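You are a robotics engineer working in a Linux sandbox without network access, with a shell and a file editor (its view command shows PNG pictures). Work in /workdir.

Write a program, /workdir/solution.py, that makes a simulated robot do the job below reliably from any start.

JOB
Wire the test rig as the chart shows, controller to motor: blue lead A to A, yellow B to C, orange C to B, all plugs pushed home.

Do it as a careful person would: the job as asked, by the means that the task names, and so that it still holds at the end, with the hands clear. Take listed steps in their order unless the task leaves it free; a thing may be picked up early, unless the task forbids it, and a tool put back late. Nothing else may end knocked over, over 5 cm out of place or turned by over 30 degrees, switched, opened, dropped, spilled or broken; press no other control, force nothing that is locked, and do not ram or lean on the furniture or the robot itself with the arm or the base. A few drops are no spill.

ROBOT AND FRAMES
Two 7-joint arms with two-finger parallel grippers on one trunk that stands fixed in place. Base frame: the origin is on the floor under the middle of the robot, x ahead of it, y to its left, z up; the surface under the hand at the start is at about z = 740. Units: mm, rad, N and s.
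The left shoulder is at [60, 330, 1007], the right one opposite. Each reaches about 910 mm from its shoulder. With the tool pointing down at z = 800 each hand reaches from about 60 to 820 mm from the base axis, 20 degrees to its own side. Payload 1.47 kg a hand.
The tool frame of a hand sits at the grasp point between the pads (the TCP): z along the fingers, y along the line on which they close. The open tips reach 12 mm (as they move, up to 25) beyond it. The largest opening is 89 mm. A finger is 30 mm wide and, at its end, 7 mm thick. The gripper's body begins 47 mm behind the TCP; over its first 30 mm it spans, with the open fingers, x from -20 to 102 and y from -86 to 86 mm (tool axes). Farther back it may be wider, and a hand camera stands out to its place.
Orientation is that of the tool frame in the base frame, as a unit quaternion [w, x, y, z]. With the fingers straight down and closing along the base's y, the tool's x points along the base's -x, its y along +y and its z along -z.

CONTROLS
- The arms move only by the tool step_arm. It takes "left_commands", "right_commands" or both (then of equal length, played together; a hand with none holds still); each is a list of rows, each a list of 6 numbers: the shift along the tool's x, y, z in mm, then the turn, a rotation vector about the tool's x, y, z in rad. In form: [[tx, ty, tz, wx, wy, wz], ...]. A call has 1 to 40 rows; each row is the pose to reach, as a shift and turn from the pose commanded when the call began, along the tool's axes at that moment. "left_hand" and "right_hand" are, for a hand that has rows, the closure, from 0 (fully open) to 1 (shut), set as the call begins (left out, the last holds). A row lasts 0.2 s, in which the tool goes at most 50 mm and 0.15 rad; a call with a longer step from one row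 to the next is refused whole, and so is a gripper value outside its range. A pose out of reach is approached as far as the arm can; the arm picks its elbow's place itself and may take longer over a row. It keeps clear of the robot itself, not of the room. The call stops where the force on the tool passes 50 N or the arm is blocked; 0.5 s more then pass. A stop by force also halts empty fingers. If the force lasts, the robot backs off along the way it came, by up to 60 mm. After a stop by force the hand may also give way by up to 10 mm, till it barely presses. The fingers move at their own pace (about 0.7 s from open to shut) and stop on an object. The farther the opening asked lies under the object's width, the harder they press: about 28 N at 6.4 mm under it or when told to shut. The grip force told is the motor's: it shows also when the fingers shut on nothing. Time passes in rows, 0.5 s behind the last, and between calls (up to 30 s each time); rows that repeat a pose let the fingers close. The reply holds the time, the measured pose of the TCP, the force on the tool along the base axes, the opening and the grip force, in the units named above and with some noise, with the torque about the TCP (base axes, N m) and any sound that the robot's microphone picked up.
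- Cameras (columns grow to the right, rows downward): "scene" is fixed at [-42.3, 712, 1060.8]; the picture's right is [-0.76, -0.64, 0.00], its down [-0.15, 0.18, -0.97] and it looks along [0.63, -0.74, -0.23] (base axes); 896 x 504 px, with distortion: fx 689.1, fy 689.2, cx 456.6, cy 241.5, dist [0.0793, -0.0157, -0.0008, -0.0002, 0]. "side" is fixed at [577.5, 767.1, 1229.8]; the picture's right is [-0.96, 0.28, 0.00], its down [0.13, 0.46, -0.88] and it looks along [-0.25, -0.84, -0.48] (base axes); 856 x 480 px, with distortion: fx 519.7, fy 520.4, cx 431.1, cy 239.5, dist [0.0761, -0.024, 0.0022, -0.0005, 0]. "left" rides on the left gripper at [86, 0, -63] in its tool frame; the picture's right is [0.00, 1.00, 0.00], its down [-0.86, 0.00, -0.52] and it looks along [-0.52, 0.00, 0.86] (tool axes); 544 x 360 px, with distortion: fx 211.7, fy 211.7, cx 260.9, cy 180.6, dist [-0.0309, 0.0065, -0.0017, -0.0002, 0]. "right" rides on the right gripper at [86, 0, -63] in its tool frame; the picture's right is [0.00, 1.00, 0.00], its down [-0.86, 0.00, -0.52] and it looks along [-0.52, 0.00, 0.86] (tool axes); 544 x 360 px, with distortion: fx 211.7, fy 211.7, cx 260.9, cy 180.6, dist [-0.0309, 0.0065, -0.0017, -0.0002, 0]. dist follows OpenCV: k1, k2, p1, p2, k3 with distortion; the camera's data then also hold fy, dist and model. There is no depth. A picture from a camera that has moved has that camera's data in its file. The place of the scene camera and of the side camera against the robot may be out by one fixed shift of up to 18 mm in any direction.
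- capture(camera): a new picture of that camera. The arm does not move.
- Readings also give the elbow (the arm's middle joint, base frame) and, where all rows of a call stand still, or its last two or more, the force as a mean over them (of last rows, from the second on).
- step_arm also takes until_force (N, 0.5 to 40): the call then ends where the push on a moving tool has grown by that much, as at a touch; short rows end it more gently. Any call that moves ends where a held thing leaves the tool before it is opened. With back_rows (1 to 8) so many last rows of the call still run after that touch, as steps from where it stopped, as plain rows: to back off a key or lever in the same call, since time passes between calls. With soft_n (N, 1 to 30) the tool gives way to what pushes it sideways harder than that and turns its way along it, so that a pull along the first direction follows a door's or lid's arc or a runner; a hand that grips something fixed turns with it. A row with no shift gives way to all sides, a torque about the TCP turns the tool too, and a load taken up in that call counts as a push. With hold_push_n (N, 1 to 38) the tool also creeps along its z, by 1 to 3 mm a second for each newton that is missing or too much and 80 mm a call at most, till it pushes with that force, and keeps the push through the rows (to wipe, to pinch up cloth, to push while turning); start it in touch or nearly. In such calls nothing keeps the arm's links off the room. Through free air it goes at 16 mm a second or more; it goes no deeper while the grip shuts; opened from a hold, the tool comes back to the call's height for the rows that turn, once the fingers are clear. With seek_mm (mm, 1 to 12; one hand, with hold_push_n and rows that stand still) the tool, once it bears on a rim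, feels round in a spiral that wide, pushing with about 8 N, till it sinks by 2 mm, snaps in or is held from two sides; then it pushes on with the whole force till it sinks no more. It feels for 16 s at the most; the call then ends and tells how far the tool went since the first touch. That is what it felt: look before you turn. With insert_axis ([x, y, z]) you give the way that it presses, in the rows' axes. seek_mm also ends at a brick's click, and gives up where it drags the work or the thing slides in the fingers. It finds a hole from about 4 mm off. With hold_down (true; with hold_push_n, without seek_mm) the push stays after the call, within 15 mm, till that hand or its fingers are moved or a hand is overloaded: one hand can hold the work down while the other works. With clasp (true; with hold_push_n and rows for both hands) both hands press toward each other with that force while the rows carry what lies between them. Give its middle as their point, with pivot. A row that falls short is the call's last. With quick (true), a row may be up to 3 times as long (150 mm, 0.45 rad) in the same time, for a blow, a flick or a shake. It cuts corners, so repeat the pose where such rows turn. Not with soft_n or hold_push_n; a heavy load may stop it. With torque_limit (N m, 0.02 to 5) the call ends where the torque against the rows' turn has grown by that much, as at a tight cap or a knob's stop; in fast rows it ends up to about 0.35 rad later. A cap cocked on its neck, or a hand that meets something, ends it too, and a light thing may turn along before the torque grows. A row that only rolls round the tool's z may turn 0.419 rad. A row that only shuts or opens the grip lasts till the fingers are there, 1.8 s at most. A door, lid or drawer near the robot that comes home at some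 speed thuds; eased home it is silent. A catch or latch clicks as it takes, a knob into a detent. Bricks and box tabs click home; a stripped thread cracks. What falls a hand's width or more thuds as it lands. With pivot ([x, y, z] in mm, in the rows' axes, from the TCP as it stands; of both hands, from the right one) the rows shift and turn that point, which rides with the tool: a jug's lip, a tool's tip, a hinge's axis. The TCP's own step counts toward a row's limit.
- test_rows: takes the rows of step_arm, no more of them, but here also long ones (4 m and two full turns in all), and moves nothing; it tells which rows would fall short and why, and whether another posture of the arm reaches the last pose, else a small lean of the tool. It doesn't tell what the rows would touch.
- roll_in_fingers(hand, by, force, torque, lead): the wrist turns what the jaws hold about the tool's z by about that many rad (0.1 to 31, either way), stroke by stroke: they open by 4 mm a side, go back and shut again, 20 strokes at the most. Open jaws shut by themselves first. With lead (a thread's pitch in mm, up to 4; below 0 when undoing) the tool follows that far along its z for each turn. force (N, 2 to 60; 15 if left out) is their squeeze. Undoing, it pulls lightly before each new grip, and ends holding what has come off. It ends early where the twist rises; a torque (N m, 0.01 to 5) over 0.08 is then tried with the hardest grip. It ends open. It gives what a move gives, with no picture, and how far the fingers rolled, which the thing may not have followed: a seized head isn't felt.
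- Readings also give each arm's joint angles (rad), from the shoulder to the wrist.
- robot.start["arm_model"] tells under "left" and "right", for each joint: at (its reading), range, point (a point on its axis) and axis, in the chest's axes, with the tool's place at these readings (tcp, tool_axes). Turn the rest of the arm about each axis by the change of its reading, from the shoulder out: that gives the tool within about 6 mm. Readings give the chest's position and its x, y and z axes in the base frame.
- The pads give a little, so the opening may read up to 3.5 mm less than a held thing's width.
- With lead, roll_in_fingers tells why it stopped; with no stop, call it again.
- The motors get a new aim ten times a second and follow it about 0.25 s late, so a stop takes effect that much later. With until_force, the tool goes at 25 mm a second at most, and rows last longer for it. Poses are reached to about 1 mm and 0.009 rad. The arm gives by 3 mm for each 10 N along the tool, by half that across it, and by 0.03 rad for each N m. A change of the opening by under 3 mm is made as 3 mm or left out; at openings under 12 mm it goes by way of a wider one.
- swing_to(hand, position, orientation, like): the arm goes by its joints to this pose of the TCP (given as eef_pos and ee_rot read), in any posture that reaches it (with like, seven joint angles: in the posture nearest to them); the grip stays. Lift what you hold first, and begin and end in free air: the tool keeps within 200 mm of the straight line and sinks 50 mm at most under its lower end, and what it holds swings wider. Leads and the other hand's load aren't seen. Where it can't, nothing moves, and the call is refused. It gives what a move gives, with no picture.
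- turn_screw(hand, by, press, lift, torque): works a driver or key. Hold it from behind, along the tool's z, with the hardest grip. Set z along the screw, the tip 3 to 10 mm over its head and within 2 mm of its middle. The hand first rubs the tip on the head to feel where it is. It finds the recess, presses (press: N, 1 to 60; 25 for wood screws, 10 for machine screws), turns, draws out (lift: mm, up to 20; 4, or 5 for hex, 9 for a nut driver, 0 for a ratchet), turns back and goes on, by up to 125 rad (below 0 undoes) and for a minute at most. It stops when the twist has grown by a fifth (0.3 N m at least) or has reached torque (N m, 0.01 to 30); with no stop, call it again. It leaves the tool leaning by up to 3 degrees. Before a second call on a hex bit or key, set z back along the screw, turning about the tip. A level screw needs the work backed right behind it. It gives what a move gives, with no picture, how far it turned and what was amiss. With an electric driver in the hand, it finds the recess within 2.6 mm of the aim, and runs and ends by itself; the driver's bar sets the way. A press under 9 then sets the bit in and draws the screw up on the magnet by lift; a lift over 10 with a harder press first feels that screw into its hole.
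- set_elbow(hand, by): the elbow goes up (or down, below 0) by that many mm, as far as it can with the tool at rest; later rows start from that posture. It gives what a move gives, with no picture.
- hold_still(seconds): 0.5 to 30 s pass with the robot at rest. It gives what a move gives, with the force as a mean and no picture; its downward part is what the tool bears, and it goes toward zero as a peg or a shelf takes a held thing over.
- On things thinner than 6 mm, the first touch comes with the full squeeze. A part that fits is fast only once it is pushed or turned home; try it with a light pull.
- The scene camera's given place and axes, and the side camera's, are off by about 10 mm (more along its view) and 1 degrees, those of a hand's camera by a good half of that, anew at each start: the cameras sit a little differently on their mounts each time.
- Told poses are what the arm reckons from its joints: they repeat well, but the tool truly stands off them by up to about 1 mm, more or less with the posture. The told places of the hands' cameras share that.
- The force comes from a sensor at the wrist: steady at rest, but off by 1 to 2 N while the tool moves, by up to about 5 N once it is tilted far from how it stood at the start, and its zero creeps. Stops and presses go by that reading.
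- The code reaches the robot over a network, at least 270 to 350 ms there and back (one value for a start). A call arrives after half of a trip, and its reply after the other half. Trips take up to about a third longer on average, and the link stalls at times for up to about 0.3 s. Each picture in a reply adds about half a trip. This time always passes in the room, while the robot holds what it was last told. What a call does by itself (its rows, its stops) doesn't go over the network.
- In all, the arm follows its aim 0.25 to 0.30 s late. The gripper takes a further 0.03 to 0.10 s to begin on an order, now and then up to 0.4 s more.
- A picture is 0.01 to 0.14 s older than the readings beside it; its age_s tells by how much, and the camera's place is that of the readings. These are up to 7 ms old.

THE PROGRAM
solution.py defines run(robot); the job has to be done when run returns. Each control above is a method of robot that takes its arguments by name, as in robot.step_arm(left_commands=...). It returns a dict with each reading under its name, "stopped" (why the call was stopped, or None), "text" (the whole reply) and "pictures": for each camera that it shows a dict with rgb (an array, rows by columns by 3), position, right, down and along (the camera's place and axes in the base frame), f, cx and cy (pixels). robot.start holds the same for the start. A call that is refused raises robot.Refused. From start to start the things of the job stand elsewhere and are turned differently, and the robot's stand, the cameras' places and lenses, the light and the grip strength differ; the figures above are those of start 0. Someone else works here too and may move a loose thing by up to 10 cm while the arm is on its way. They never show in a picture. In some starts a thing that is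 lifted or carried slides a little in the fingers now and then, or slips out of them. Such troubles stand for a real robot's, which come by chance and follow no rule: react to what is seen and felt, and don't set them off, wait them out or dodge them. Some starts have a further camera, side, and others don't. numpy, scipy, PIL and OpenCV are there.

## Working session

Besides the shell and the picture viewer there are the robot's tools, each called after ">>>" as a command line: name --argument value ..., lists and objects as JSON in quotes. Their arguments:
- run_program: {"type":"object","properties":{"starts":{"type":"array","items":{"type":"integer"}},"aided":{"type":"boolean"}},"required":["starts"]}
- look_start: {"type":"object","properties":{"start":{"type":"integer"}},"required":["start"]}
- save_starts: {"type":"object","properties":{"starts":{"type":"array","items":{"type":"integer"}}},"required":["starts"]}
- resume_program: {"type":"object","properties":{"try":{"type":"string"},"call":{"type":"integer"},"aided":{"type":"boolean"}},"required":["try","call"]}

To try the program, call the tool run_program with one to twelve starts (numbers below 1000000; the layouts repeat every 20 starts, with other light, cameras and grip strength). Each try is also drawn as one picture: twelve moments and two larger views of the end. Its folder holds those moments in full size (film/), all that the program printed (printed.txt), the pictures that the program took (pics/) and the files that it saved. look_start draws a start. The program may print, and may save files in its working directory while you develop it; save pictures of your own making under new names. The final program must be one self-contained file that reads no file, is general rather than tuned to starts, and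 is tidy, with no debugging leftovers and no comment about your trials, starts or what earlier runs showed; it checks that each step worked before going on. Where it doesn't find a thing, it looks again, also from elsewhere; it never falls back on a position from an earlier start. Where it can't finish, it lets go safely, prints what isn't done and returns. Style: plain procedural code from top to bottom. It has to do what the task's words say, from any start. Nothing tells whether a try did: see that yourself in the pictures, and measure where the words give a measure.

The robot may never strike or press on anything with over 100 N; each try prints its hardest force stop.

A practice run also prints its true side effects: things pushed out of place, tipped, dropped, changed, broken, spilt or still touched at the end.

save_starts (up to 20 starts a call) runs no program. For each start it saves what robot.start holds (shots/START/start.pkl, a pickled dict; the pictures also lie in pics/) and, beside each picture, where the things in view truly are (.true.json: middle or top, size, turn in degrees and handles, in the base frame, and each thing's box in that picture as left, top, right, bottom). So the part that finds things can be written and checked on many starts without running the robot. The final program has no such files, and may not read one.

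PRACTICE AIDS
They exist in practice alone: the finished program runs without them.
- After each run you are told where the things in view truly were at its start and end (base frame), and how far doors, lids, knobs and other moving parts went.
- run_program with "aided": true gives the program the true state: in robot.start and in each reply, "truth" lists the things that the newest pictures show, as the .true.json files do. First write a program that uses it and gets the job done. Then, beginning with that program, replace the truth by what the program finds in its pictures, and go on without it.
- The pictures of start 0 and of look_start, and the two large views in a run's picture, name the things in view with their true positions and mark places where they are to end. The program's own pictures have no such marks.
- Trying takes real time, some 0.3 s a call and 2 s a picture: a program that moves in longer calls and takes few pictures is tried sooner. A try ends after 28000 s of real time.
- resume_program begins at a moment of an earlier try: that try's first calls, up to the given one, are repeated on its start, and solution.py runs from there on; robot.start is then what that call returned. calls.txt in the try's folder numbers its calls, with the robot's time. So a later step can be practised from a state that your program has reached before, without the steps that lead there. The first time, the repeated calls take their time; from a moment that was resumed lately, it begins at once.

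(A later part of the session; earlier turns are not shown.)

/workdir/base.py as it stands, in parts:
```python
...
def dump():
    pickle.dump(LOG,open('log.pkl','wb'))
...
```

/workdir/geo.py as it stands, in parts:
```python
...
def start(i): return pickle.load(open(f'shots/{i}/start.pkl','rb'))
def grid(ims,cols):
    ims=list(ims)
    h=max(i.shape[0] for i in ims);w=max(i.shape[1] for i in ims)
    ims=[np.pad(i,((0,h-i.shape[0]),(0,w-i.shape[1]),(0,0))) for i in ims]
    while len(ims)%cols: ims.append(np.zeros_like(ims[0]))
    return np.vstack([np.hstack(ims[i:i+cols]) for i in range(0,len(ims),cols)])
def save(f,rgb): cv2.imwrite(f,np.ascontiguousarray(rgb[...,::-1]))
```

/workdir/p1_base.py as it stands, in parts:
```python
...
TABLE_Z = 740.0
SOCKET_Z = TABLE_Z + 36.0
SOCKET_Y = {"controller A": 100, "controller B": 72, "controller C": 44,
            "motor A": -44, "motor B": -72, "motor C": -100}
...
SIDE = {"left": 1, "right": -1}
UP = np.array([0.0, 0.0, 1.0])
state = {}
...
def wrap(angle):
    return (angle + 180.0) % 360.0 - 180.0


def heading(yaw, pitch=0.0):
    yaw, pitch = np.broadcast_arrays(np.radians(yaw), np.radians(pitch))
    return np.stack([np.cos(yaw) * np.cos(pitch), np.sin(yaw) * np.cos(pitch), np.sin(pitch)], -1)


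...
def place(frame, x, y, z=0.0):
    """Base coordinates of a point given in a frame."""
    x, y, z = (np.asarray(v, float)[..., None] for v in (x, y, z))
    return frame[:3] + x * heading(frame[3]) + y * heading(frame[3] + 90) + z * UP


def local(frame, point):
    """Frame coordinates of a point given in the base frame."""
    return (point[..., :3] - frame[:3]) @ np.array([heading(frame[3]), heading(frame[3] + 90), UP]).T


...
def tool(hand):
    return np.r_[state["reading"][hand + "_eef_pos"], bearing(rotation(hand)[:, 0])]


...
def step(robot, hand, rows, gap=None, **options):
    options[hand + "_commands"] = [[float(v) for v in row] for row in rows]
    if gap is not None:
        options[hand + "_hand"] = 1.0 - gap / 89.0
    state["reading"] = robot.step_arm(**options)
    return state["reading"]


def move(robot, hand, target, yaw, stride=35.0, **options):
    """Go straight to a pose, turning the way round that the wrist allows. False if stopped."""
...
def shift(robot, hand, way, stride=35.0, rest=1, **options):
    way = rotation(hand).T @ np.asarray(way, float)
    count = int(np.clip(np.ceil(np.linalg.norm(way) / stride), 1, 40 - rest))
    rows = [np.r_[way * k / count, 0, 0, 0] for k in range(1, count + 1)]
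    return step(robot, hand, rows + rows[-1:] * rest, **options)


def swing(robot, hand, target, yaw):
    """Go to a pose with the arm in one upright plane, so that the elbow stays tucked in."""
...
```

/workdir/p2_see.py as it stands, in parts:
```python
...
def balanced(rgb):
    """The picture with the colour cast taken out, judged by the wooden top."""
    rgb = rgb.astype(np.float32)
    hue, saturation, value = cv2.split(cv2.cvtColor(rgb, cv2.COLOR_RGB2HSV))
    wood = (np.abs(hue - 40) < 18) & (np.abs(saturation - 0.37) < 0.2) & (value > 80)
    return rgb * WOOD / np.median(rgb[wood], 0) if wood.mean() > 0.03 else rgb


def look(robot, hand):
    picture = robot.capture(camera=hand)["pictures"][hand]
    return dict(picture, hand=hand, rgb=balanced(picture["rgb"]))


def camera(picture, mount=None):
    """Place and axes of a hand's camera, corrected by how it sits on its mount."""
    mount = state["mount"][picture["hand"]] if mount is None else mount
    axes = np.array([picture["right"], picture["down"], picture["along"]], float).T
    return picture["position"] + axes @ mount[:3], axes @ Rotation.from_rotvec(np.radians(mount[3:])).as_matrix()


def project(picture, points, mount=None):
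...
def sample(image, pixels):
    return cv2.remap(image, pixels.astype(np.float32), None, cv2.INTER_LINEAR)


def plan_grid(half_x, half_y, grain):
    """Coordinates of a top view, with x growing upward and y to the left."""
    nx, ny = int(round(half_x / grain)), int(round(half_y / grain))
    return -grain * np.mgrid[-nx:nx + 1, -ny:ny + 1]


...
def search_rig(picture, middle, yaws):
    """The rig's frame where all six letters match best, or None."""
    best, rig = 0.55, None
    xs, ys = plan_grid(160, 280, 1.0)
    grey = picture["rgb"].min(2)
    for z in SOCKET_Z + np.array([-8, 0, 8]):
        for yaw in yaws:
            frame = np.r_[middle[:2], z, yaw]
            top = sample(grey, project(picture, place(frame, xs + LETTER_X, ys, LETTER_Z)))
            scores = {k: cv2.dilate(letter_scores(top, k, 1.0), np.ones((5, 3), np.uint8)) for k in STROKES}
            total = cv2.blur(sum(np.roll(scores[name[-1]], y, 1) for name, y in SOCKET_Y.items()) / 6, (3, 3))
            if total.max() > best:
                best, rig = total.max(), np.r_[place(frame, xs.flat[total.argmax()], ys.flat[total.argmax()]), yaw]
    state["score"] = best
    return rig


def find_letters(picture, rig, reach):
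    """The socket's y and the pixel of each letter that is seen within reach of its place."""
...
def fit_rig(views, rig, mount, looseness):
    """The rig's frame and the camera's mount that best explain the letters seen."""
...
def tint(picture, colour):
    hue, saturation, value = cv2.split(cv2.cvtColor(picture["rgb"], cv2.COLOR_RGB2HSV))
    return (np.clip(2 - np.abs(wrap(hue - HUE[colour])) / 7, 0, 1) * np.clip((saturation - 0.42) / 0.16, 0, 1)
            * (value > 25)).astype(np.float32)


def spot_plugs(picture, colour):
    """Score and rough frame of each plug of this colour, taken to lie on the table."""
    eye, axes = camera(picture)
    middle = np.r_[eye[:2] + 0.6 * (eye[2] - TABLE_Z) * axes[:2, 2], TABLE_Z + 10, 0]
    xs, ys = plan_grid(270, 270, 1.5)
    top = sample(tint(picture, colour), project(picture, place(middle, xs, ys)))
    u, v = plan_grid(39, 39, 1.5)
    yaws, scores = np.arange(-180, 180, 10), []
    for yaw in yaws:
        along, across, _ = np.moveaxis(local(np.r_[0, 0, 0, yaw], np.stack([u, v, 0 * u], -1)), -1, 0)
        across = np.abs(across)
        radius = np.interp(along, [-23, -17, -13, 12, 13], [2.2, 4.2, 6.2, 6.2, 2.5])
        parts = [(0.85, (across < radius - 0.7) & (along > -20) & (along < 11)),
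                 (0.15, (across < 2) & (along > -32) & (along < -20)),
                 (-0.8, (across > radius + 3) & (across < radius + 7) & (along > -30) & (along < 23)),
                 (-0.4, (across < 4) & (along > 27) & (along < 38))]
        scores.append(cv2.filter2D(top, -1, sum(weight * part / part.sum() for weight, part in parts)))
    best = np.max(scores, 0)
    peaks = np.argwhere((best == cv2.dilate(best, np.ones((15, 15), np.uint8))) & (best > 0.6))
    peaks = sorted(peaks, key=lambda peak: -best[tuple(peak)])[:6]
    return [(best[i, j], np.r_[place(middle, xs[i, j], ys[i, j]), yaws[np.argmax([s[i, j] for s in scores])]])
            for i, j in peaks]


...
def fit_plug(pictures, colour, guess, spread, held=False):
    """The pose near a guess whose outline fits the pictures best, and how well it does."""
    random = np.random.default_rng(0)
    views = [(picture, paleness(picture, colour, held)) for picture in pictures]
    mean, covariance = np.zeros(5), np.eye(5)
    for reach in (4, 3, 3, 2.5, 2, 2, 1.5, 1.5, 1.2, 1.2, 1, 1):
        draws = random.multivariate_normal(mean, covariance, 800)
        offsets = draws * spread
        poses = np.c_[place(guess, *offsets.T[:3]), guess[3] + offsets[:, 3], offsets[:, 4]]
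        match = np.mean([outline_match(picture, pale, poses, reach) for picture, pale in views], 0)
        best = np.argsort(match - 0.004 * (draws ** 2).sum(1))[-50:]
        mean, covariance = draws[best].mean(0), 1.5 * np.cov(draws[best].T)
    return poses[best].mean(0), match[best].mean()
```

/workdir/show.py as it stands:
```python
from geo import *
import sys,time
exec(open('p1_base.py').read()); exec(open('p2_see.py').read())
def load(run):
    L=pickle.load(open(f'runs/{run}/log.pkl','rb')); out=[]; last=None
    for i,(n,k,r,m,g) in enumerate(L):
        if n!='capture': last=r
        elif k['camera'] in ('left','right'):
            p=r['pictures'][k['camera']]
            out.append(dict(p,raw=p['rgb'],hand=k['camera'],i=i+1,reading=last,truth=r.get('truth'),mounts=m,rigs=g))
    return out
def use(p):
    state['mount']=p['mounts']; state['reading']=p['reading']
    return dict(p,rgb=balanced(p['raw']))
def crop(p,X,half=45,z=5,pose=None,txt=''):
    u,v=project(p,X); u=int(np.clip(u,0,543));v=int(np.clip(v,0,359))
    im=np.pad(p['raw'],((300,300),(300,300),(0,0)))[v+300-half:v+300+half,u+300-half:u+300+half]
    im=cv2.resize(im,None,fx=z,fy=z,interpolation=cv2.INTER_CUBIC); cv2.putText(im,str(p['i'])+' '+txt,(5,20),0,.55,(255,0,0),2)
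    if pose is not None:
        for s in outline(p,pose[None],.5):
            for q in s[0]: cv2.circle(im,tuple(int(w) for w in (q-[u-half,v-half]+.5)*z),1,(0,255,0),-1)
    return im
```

View /workdir/v/a.png

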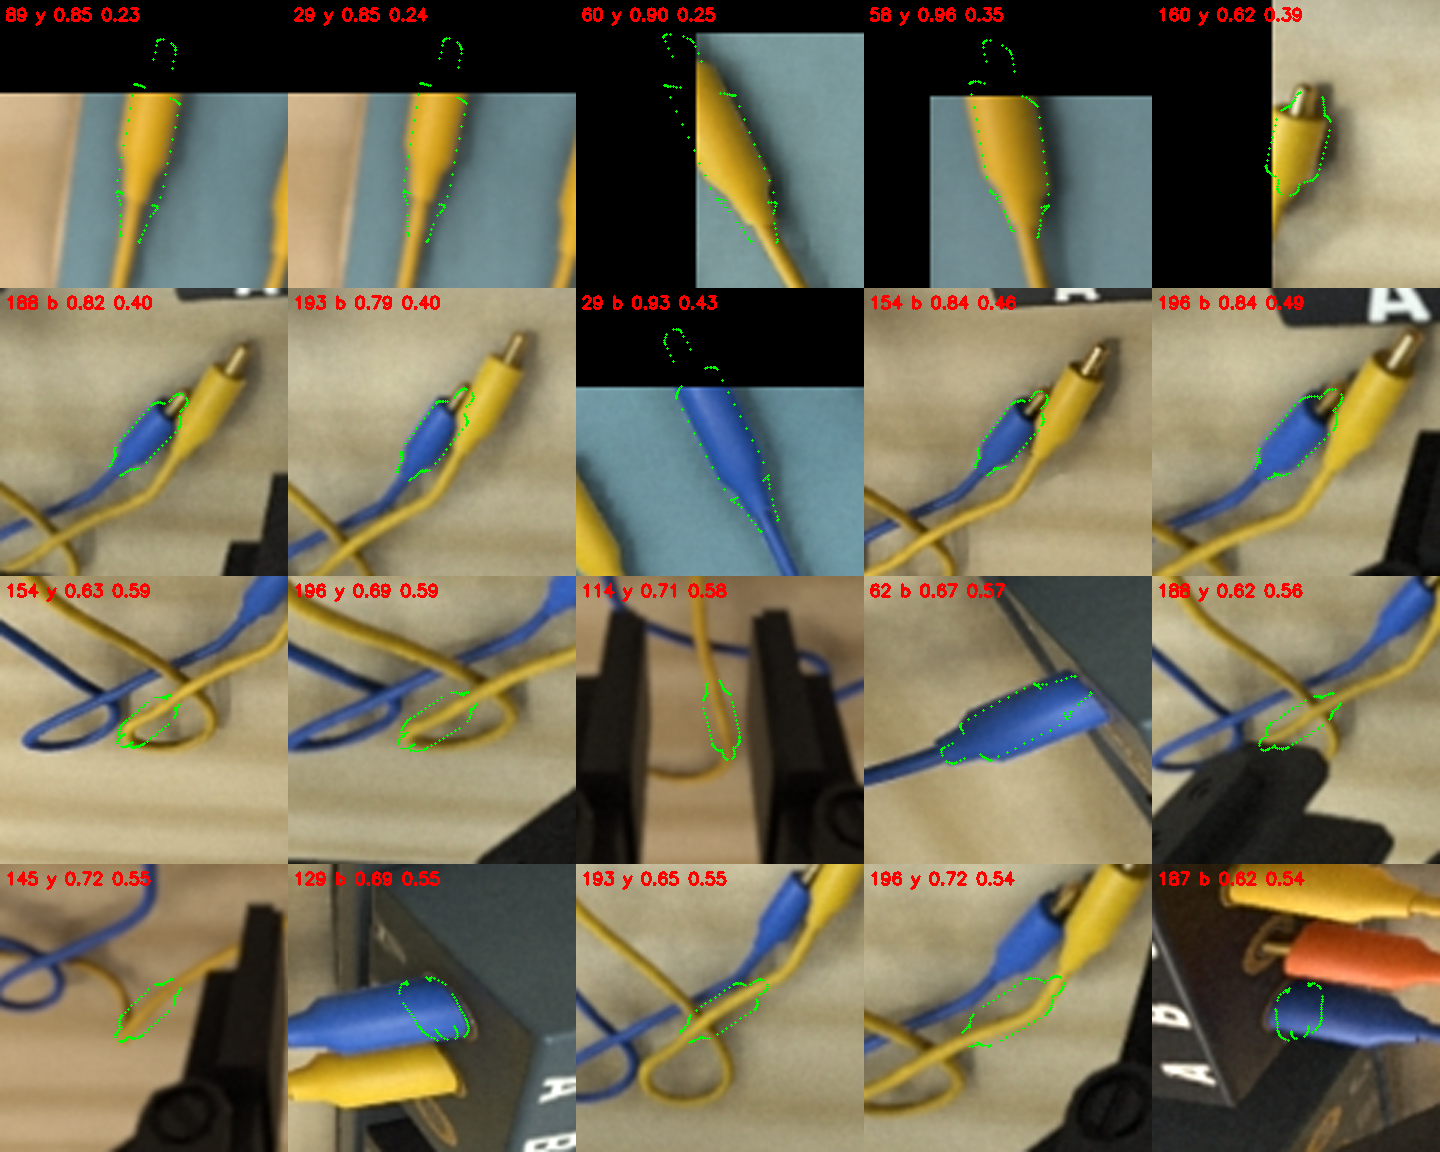

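```bash
cd /workdir && python - <<'E'
s=open('p2_see.py').read()
a=s.index('    eye, axes = camera(picture)\n    middle = np.r_[eye[:2]'); b=s.index('    u, v = plan_grid(39')
s=s[:a]+'''    eye = camera(picture)[0]
    middle, reach = np.r_[eye[:2], TABLE_Z + 10, 0], 1.3 * (eye[2] - TABLE_Z)
    xs, ys = plan_grid(reach + 40, reach + 40, 1.5)
    top = sample(tint(picture, colour), project(picture, place(middle, xs, ys)))
'''+s[b:]
s=s.replace("best = np.max(scores, 0)\n","best = np.max(scores, 0) * (np.hypot(xs, ys) < reach)\n")
s=s.replace('''    return poses[best].mean(0), match[best].mean()
''','''    return poses[best].mean(0), match[best].mean()


def free_plugs(picture, colour):
    """Poses of the plugs of this colour that lie loose in the picture, the clearest first."""
    rig, found = state["rig"], []
    seated = [project(picture, place(rig, np.arange(-35, 0, 5), SOCKET_Y[name])) for name in state["wired"]
              if state["wired"][name] == colour]
    for score, frame in spot_plugs(picture, colour):
        x, y, _ = local(rig, frame)
        pixel = project(picture, frame[:3])
        if (x > 0 and abs(y) < 130) or (x > 150 and abs(y) < 230) or any(np.linalg.norm(s - pixel, axis=1).min() < 8 for s in seated):
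            continue
        pose, match = fit_plug([picture], colour, frame, [3, 3, 2, 6, 3])
        if score + match > 1.2:
            found.append((score + match, pose))
    note("free", colour, [(round(float(s), 2), local(rig, p).round()) for s, p in found])
    return sorted(found, key=lambda item: -item[0])
''')
s=s.replace('    state["score"] = best\n','    note("search", best, rig)\n')
open('p2_see.py','w').write(s)
E
cat > p3_act.py <<'E'
# Steps of the job

LEADS = [("blue", "controller A", "motor A"), ("yellow", "controller B", "motor C"), ("orange", "controller C", "motor B")]
GRIP_X, GRIP_Z = 8.0, 20.0
PIN_TIP = 23.3


def rise(robot, hand, z, **options):
    if tool(hand)[2] < z - 1:
        shift(robot, hand, UP * (z - tool(hand)[2]), stride=20, **options)


def travel(robot, hand, target, yaw, **options):
    rise(robot, hand, min(target[2], SOCKET_Z + 70))
    return move(robot, hand, target, yaw, **options)


def park(robot, hand):
    travel(robot, hand, np.array([340.0, 370.0 * SIDE[hand], TABLE_Z + 200]), 0.0, gap=29)


def calibrate(robot, hand):
    side, views = SIDE[hand], []
    for x, y, z, turn in ((0, 0, 130, 0), (-10, 0, 110, -50), (-10, 0, 110, 100), (-85, 30, 110, 0), (-30, 70, 70, 0), (-30, -70, 70, 0)):
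        rig = state["rig"]
        travel(robot, hand, place(rig, x, y * side, z), rig[3] + turn * side, gap=89)
        picture = look(robot, hand)
        letters = find_letters(picture, rig, 9) if views else []
        if len(letters) < 3:
            rig, views = search_rig(picture, rig, rig[3] + np.arange(-40, 41, 4)), []
            if rig is None:
                return False
            letters = find_letters(picture, rig, 6)
        views.append((picture, letters))
        state["rig"], state["mount"][hand], error = fit_rig(views, rig, np.zeros(6), 1.0)
        note("cal", hand, np.array([k[2] for k in letters]), state["rig"], state["mount"][hand], error)
    return len(views) > 3 and error < 1


def update_rig(picture):
    letters = find_letters(picture, state["rig"], 9)
    if len(letters) >= 3:
        old = state["rig"]
        state["rig"], _, error = fit_rig([(picture, letters)], state["rig"], state["mount"][picture["hand"]], 1e-4)
        note("rig", len(letters), local(old, state["rig"]), state["rig"][3] - old[3], error)
    return len(letters) >= 3


def holding(hand):
    return 10.5 < state["reading"][hand + "_finger_gap"] < 14.5


def pick_up(robot, hand, colour, plug):
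    for _ in range(4):
        travel(robot, hand, place(plug, -70, 0, 95), plug[3], gap=29)
        above = look(robot, hand)
        near = [pose for _, pose in free_plugs(above, colour)]
        if not near:
            return None
        aimed, plug = plug, min(near, key=lambda pose: np.linalg.norm(pose[:2] - plug[:2]))
        if np.linalg.norm(plug[:2] - aimed[:2]) > 20 or abs(wrap(plug[3] - aimed[3])) > 25:
            continue
        move(robot, hand, place(plug, -GRIP_X, 0, 62), plug[3])
        plug, match = fit_plug([above, look(robot, hand)], colour, plug, [3, 2, 4, 3, 3])
        check_table(robot, colour, plug, match)
        if match > 0.4:
            break
    else:
        return None
    move(robot, hand, place(plug, -GRIP_X, 0, 27), plug[3], until_force=6)
    shift(robot, hand, -UP * 16, stride=1.5, until_force=4)
    note("touch", local(plug, tool(hand)))
    shift(robot, hand, UP * 0.8)
    shift(robot, hand, [0, 0, 0], rest=3, gap=0)
    return plug


def held_pose(picture, colour):
    hand = tool(picture["hand"])
    pose, match = fit_plug([picture], colour, np.r_[place(hand, GRIP_X, 0, -GRIP_Z), hand[3]], [3, 1, 1.2, 2, 10], True)
    return pose, match


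def run(robot):
    state.update(reading=robot.start, mount={hand: np.zeros(6) for hand in SIDE}, wired={})
    for hand in SIDE:
        picture = robot.start["pictures"][hand]
        state["rig"] = search_rig(dict(picture, hand=hand, rgb=balanced(picture["rgb"])), np.array([520.0, 0.0]), np.arange(-40, 41, 4))
        if state["rig"] is not None:
            break
    swing(robot, "right", [380, -330, 980], 0)
    swing(robot, "left", [380, 200, 980], 0)
    for hand in ("left", "right"):
        assert calibrate(robot, hand)
        park(robot, hand)
    count = 0
    for colour, *ends in LEADS:
        hand = "right" if colour == "orange" else "left"
        side = SIDE[hand]
        for k, name in enumerate(ends[::side]):
            rig, y = state["rig"], SOCKET_Y[name]
            travel(robot, hand, place(rig, *((30, side * 300) if k == 0 else (-90, side * 190)), 130), rig[3], gap=29)
            found = free_plugs(look(robot, hand), colour)
            plug = min((pose for score, pose in found if score > found[0][0] - 0.25), key=lambda pose: abs(local(rig, pose)[1]))
            plug = pick_up(robot, hand, colour, plug)
            check_hand(robot, hand, *held_pose(look(robot, hand), colour), "gripped")
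            rise(robot, hand, SOCKET_Z + 60)
            if abs(local(rig, tool(hand))[1]) > 170:
                move(robot, hand, place(rig, -60, side * 160, 60), rig[3], stride=20)
            move(robot, hand, place(rig, -60, y, 60), rig[3], stride=20)
            assert update_rig(look(robot, hand))
            rig = state["rig"]
            move(robot, hand, place(rig, -54, y, GRIP_Z), rig[3], stride=20)
            picture = look(robot, hand)
            assert update_rig(picture)
            rig = state["rig"]
            plug, match = held_pose(picture, colour)
            check_hand(robot, hand, plug, match, "before")
            if plug[4] > 8 or not holding(hand):
                return
            tip = local(tool(hand), plug[:3] + PIN_TIP * heading(plug[3], plug[4]))
            off = EXP_OFF[count]
            count += 1
            move(robot, hand, place(rig, -4 - tip[0], y - tip[1] + off[0], -tip[2] + off[1]), rig[3])
            depth = lambda: local(rig, place(tool(hand), *tip)) - [0, y, 0]
            t0 = state["reading"]["time_s"]
            reading = step(robot, hand, [[0] * 6] * 3, hold_push_n=10, seek_mm=5, insert_axis=[1, 0, 0])
            note("SEEK off", off, "->", depth(), reading[hand + "_ft_force"], reading["time_s"] - t0)
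            log = []
            for _ in range(16):
                if "snap" in reading["text"]:
                    break
                reading = shift(robot, hand, heading(rig[3]) * 1.2, rest=2)
                log.append("%.1f:%.0f" % (depth()[0], -heading(rig[3]) @ reading[hand + "_ft_force"]))
            note("PUSH", name, " ".join(log), "snap" in reading["text"])
            picture = look(robot, hand)
            update_rig(picture)
            note("home", local(state["rig"], place(tool(hand), *tip)) - [0, y, 0])
            check_hand(robot, hand, *held_pose(picture, colour), "pushed")
            shift(robot, hand, heading(rig[3]) * (heading(rig[3]) @ reading[hand + "_ft_force"]) * 0.35)
            shift(robot, hand, [0, 0, 0], rest=2, gap=20)
            rise(robot, hand, SOCKET_Z + 80)
            state["wired"][name] = colour
        if colour != "blue":
            park(robot, hand)
EXP_OFF = [(0, 0), (3, 0), (0, 0), (0, -3), (0, 0), (0, 3)]
E
cat > dbg.py <<'E'

import pickle, time, traceback
np.set_printoptions(precision=2, suppress=True, linewidth=220)
def note(*a):
    print("%6.1f" % state["reading"]["time_s"], *[round(float(v), 2) if isinstance(v, (float, np.floating)) else v for v in a])
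def true_plug(robot, point):
    plugs = [t for t in robot.truth or [] if "bullet" in t["name"]]
    return min(plugs, key=lambda t: np.linalg.norm(t["centre"] - point[:3])) if plugs else None
def check_table(robot, colour, plug, match):
    t = true_plug(robot, plug)
    note("table", colour, "at", local(state["rig"], plug), "yaw", wrap(plug[3] - state["rig"][3]), "pitch", plug[4], "match", match, *([] if t is None else ["| TRUE off", local(plug, np.array(t["centre"])), wrap(t["yaw"] + 90 - plug[3]), t["tilt"] - 90]))
def check_hand(robot, hand, plug, match, tag):
    t = true_plug(robot, plug); T = tool(hand)
    note("hand", tag, local(T, plug), "pitch", plug[4], "match", match, "gap", state["reading"][hand + "_finger_gap"], *([] if t is None else ["| TRUE", local(T, np.array(t["centre"])), t["tilt"] - 90]))
class Spy:
    def __init__(self, robot):
        self.robot, self.start, self.Refused, self.log, self.truth = robot, robot.start, robot.Refused, [], None
    def __getattr__(self, name):
        def call(**kw):
            r = getattr(self.robot, name)(**kw)
            if name != "test_rows":
                self.log.append((name, kw, dict(r), {h: m.copy() for h, m in state.get("mount", {}).items()}, state.get("rig")))
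            if name == "capture": self.truth = r.get("truth")
            odd = [l for l in r["text"].split("\n") if not l.startswith(("left_", "right_", "chest", "time_s", "taken", "left joints", "right joints", "stops so far"))]
            odd = [l for l in odd if "as much as was asked" not in l]
            if odd and name != "test_rows": print("   [%d %s t=%s] %s" % (len(self.log), name, r.get("time_s"), odd))
            return r
        return call
main_run = run
def run(robot):
    spy = Spy(robot)
    state.clear()
    try:
        main_run(spy)
    except Exception:
        print(traceback.format_exc())
    finally:
        el = np.array([r[2]["right_elbow"] + r[2]["left_elbow"] for r in spy.log[1:] if "right_elbow" in r[2]] or [[0] * 6])
        print("calls", len(spy.log), "min right elbow y", el[:, 1].min(), "max left elbow y", el[:, 4].max())
        pickle.dump(spy.log, open("log.pkl", "wb"))
        for k in range(12): print(".")
E
sed -i 's/^def load(run):/def note(*a): pass\ndef load(run):/' show.py
cat p1_base.py p2_see.py p3_act.py dbg.py > solution.py; python -c "import solution"; df -h /workdir | tail -1; du -sh runs
```

```text
/dev/vda        252G  1.8G   80G   3% /
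332M	runs
```

>>> run_program --starts '[0]' --aided true

```text
start 0: the program ran to its end; ended at 291 s after 145 calls; force stops 0; side effects: ph yellow lead a is still touched; picture: runs/006_start0/film.png
truly, at the start (base frame, mm): blue phase lead middle [432.0, 241.0, 750.0]; blue bullet plug middle [524.0, 264.0, 753.0], turned -90.0 degrees; blue bullet plug middle [524.0, 220.0, 753.0], turned -89.0 degrees; yellow phase lead middle [431.0, 331.0, 750.0]; yellow bullet plug middle [523.0, 354.0, 753.0], turned -90.0 degrees; yellow bullet plug middle [523.0, 310.0, 753.0], turned -89.0 degrees; orange phase lead middle [416.0, -358.0, 750.0]; orange bullet plug middle [503.0, -322.0, 753.0], turned -81.0 degrees; orange bullet plug middle [510.0, -366.0, 753.0], turned -81.0 degrees; first lead board middle [456.0, 286.0, 743.0], turned -89.0 degrees; motor test rig middle [521.0, -3.0, 774.0], turned -94.0 degrees; second lead board middle [440.0, -355.0, 743.0], turned -81.0 degrees; wiring chart middle [711.0, 4.0, 873.0], turned -87.0 degrees
truly, at the end (base frame, mm): blue phase lead middle [389.0, 34.0, 760.0]; blue bullet plug middle [454.0, -42.0, 776.0], turned -96.0 degrees; blue bullet plug middle [464.0, 101.0, 776.0], turned -95.0 degrees; yellow phase lead middle [344.0, -46.0, 750.0]; yellow bullet plug middle [419.0, -96.0, 771.0], turned -95.0 degrees; yellow bullet plug middle [396.0, 46.0, 760.0], turned -32.0 degrees; orange phase lead middle [416.0, -358.0, 750.0]; orange bullet plug middle [503.0, -322.0, 753.0], turned -81.0 degrees; orange bullet plug middle [510.0, -366.0, 753.0], turned -81.0 degrees; motor test rig middle [522.0, -3.0, 774.0], turned -94.0 degrees; second lead board middle [440.0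, -355.0, 743.0], turned -81.0 degrees; wiring chart middle [711.0, 4.0, 873.0], turned -87.0 degrees; first lead board middle [456.0, 286.0, 743.0], turned -89.0 degrees
 t=166.3] ['the left tool went since the first touch: [5.6, -3.2, -1.0]', 'stopped in row 3 (left hand): it sank and bears again, or is held from two sides; the commanded pose is now the measured one']
 166.3 SEEK off (3, 0) -> [ 2.82 -0.24 -1.13] [0.2, -0.4, 0.1] 6.1
   [85 step_arm t=181.5] ['heard: snap']
 181.5 PUSH motor A 2.8:-0 2.9:3 2.9:6 3.0:8 3.1:11 3.3:11 3.6:13 4.3:15 4.4:16 7.4:13 True
 181.5 rig 4 [ 0.24 -0.02 -0.  ] -0.0 0.08
 181.5 home [ 7.2  -0.44 -1.12]
 181.5 hand pushed [  8.15  -0.46 -20.26] pitch -5.62 match 0.41 gap 12.5 | TRUE [  9.11   0.12 -19.3 ] -3
 190.7 free yellow [(1.77, array([ 29., 357., -26.])), (1.72, array([ 32., 312., -27.]))]
 193.7 free yellow [(1.7, array([ 34., 312., -25.])), (1.66, array([ 31., 357., -25.]))]
 196.8 table yellow at [ 34.27 312.44 -23.3 ] yaw 4.38 pitch 0.61 match 0.84 | TRUE off [1.07 0.61 0.22] 0.04 0
 202.7 touch [-7.73  0.36 19.12]
 205.9 hand gripped [  7.3   -0.4  -20.86] pitch 2.52 match 0.48 gap 12.0 | TRUE [  8.81   0.46 -20.  ] 0
 213.7 rig 4 [-0.24  0.03 -0.16] -0.08 0.08
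 216.1 rig 3 [ 0.37 -0.07  0.13] 0.02 0.05
 216.1 hand before [  4.6   -0.66 -19.59] pitch 3.36 match 0.5 gap 12.0 | TRUE [  8.94  -0.36 -18.8 ] 13
   [108 step_arm t=229.0] ['the left tool went since the first touch: [3.3, -0.9, -4.4]', 'stopped in row 3 (left hand): it sank and bears again, or is held from two sides; the commanded pose is now the measured one']
 229.0 SEEK off (0, 0) -> [-1.2  -0.39 -4.28] [-1.0, 0.1, -0.7] 10.7
 253.5 PUSH controller B -1.2:4 -1.2:6 -1.1:9 -1.1:9 -1.1:12 -0.9:14 -0.3:16 -0.1:16 0.2:18 0.8:20 1.1:19 1.3:21 1.6:24 1.9:24 3.0:24 4.6:22 False
 253.5 rig 3 [1.46 0.52 0.15] -0.28 0.05
 253.5 home [  2.75  -0.4  -11.13]
 253.5 hand pushed [ 13.74   0.24 -21.16] pitch 26.66 match 0.37 gap 12.0 | TRUE [  5.64  -0.44 -16.3 ] 25
 261.7 free yellow [(1.72, array([-85., 208., -26.]))]
 266.1 free yellow [(1.79, array([-83., 209., -24.])), (1.28, array([-19.,  53., -26.]))]
 269.7 table yellow at [-83.62 208.82 -22.5 ] yaw 52.21 pitch -1.49 match 0.8 | TRUE off [ 1.59  0.04 -0.71] -0.44 0
 275.7 touch [-8.46 -1.12 18.29]
 278.9 hand gripped [  7.58   0.45 -21.42] pitch 0.05 match 0.51 gap 12.5 | TRUE [ 10.57   0.24 -19.8 ] 0
 288.1 rig 3 [-0.14  0.21 -0.1 ] -0.37 0.11
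 290.6 rig 3 [-0.17 -0.23  0.08] 0.01 0.14
 290.6 hand before [ 12.26   0.44 -22.49] pitch 32.46 match 0.41 gap 12.0 | TRUE [ 10.18   0.68 -24.5 ] 29
calls 145 min right elbow y -341.2 max left elbow y 382.2
.
.
.
.
.
.
.
.
.
.
.
.
```

```bash
cd /workdir && head -48 runs/006_start0/printed.txt | cut -c1-230; cat > t7.py <<'E'
from show import *
run=sys.argv[1]; ims=[]
for p in load(run):
    p=use(p); h=p['hand']
    if p['reading'] and 10<p['reading'][h+'_finger_gap']<15:
        T=tool(h); q,m=fit_plug([p],'blue',np.r_[place(T,8,0,-20),T[3]],[3,1,1.2,2,10],True)
        ims.append(crop(p,place(T,11,0,-20),50,4,q,'p%.0f m%.2f'%(q[4],m))[:,70:330] if 0 else crop(p,place(T,11,0,-20),55,3,q,'p%.0f m%.2f'%(q[4],m)))
save('v/a.png',grid(ims[:15],5))
E
python t7.py 006_start0
```

```text
   0.0 search 0.91 [462.93   0.98 784.    -4.  ]
  12.2 search 0.8 [476.69  -2.99 784.    -4.  ]
  12.2 cal left [0.94 0.95 0.93 0.97 0.96 0.93] [475.03  -4.23 776.01  -3.31] [ 0.02 -2.18  3.73  0.05  0.36  0.21] 0.05
  17.0 cal left [0.87 0.9  0.91 0.97 0.97 0.96] [469.06  -0.18 776.01  -3.47] [-4.15  2.52  6.95 -0.13  0.47  0.35] 0.07
  23.3 cal left [0.97 0.97 0.96 0.96 0.93 0.91] [469.04  -0.4  776.01  -3.66] [-3.59  2.53  6.97 -0.09  0.34  0.51] 0.11
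  28.2 cal left [0.96 0.95 0.94 0.97 0.97 0.95] [469.02  -0.37 776.01  -3.63] [-3.49  2.38  6.92 -0.13  0.31  0.49] 0.12
  30.7 cal left [0.96 0.97 0.96 0.98 0.96] [468.99  -0.4  776.    -3.57] [-3.7   1.97  7.04 -0.24  0.38  0.49] 0.19
  33.7 cal left [0.93 0.96 0.96 0.95] [469.02  -0.35 776.    -3.48] [-3.66  2.28  7.07 -0.15  0.38  0.38] 0.2
  41.7 search 0.95 [470.96  -1.47 776.    -3.48]
  41.7 cal right [0.92 0.95 0.94 0.97 0.97 0.95] [470.85  -1.05 776.    -3.05] [-0.   -0.2   0.32  0.   -0.09 -0.05] 0.05
  46.6 cal right [0.95 0.96 0.96 0.96 0.95 0.92] [471.05  -1.29 776.    -3.06] [ 0.04 -1.98 -0.1  -0.49 -0.04 -0.03] 0.06
  52.8 cal right [0.9  0.92 0.93 0.97 0.97 0.96] [470.94  -1.1  776.    -2.83] [-0.51 -2.34 -0.15 -0.62  0.08 -0.24] 0.08
  57.7 cal right [0.93 0.92 0.92 0.95 0.95 0.94] [470.94  -1.21 776.    -3.66] [ 0.84 -2.14 -0.18 -0.56 -0.37  0.49] 0.09
  60.3 cal right [0.9  0.91 0.95 0.96 0.95] [470.94  -1.18 776.    -3.65] [ 0.99 -2.14 -0.18 -0.56 -0.41  0.45] 0.1
  63.2 cal right [0.96 0.96 0.96 0.98 0.97] [470.92  -1.13 775.98  -3.56] [ 0.97 -2.42 -0.22 -0.65 -0.39  0.36] 0.12
  72.4 free blue [(1.71, array([ 35., 221., -27.])), (1.7, array([ 32., 266., -26.]))]
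  76.3 free blue [(1.74, array([ 38., 223., -24.])), (1.68, array([ 35., 267., -24.]))]
  79.2 table blue at [ 38.17 223.32 -22.81] yaw 3.98 pitch 0.68 match 0.8 | TRUE off [ 1.13  0.6  -0.17] 0.58 0
  85.2 touch [-7.37 -0.13 18.73]
  88.4 hand gripped [  7.75  -0.7  -20.25] pitch 1.59 match 0.44 gap 12.0 | TRUE [  8.8   -0.35 -19.8 ] 0
  95.2 rig 3 [-1.88  0.77  0.08] 0.14 0.06
  97.6 rig 3 [ 0.14 -0.38 -0.11] -0.03 0.04
  97.6 hand before [  7.55  -0.84 -20.89] pitch 0.4 match 0.71 gap 12.0 | TRUE [  8.7    0.26 -19.8 ] 0
   [48 step_arm t=117.4] ['the left tool went since the first touch: [5.1, 0.6, -0.5]']
 117.4 SEEK off (0, 0) -> [ 6.39  0.74 -1.18] [-15.1, 2.3, 5.9] 17.6
   [52 step_arm t=123.5] ['heard: snap']
 123.5 PUSH controller A 6.4:16 6.7:18 8.9:16 10.3:16 True
 123.5 rig 3 [0.03 0.11 0.15] 0.09 0.08
 123.5 home [10.45  0.38 -1.33]
 123.5 hand pushed [  3.06  -0.83 -19.44] pitch 11.04 match 0.44 gap 12.0 | TRUE [  7.24  -0.41 -19.5 ] 0
 131.7 free blue [(1.65, array([-60., 208., -27.]))]
 135.0 free blue [(1.77, array([-59., 208., -26.]))]
 137.9 table blue at [-59.09 208.09 -23.38] yaw 37.14 pitch 5.84 match 0.83 | TRUE off [ 1.51 -0.61  0.28] 0.21 0
 143.7 touch [-8.27  0.41 19.28]
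 147.2 hand gripped [  9.34  -0.6  -19.68] pitch -1.68 match 0.35 gap 12.7 | TRUE [  8.96  -0.48 -18.9 ] 0
 155.6 rig 4 [-0.06  0.2  -0.3 ] -0.15 0.07
 158.0 rig 3 [-0.32 -0.13  0.28] 0.09 0.05
 158.0 hand before [  6.55  -0.81 -20.96] pitch -0.92 match 0.76 gap 12.5 | TRUE [  9.12  -0.04 -18.9 ] 0
   [75 step_arm t=166.3] ['the left tool went since the first touch: [5.6, -3.2, -1.0]', 'stopped in row 3 (left hand): it sank and bears again, or is held from two sides; the commanded pose is now the measured one']
 166.3 SEEK off (3, 0) -> [ 2.82 -0.24 -1.13] [0.2, -0.4, 0.1] 6.1
   [85 step_arm t=181.5] ['heard: snap']
 181.5 PUSH motor A 2.8:-0 2.9:3 2.9:6 3.0:8 3.1:11 3.3:11 3.6:13 4.3:15 4.4:16 7.4:13 True
 181.5 rig 4 [ 0.24 -0.02 -0.  ] -0.0 0.08
 181.5 home [ 7.2  -0.44 -1.12]
 181.5 hand pushed [  8.15  -0.46 -20.26] pitch -5.62 match 0.41 gap 12.5 | TRUE [  9.11   0.12 -19.3 ] -3
 190.7 free yellow [(1.77, array([ 29., 357., -26.])), (1.72, array([ 32., 312., -27.]))]
 193.7 free yellow [(1.7, array([ 34., 312., -25.])), (1.66, array([ 31., 357., -25.]))]
 196.8 table yellow at [ 34.27 312.44 -23.3 ] yaw 4.38 pitch 0.61 match 0.84 | TRUE off [1.07 0.61 0.22] 0.04 0
```

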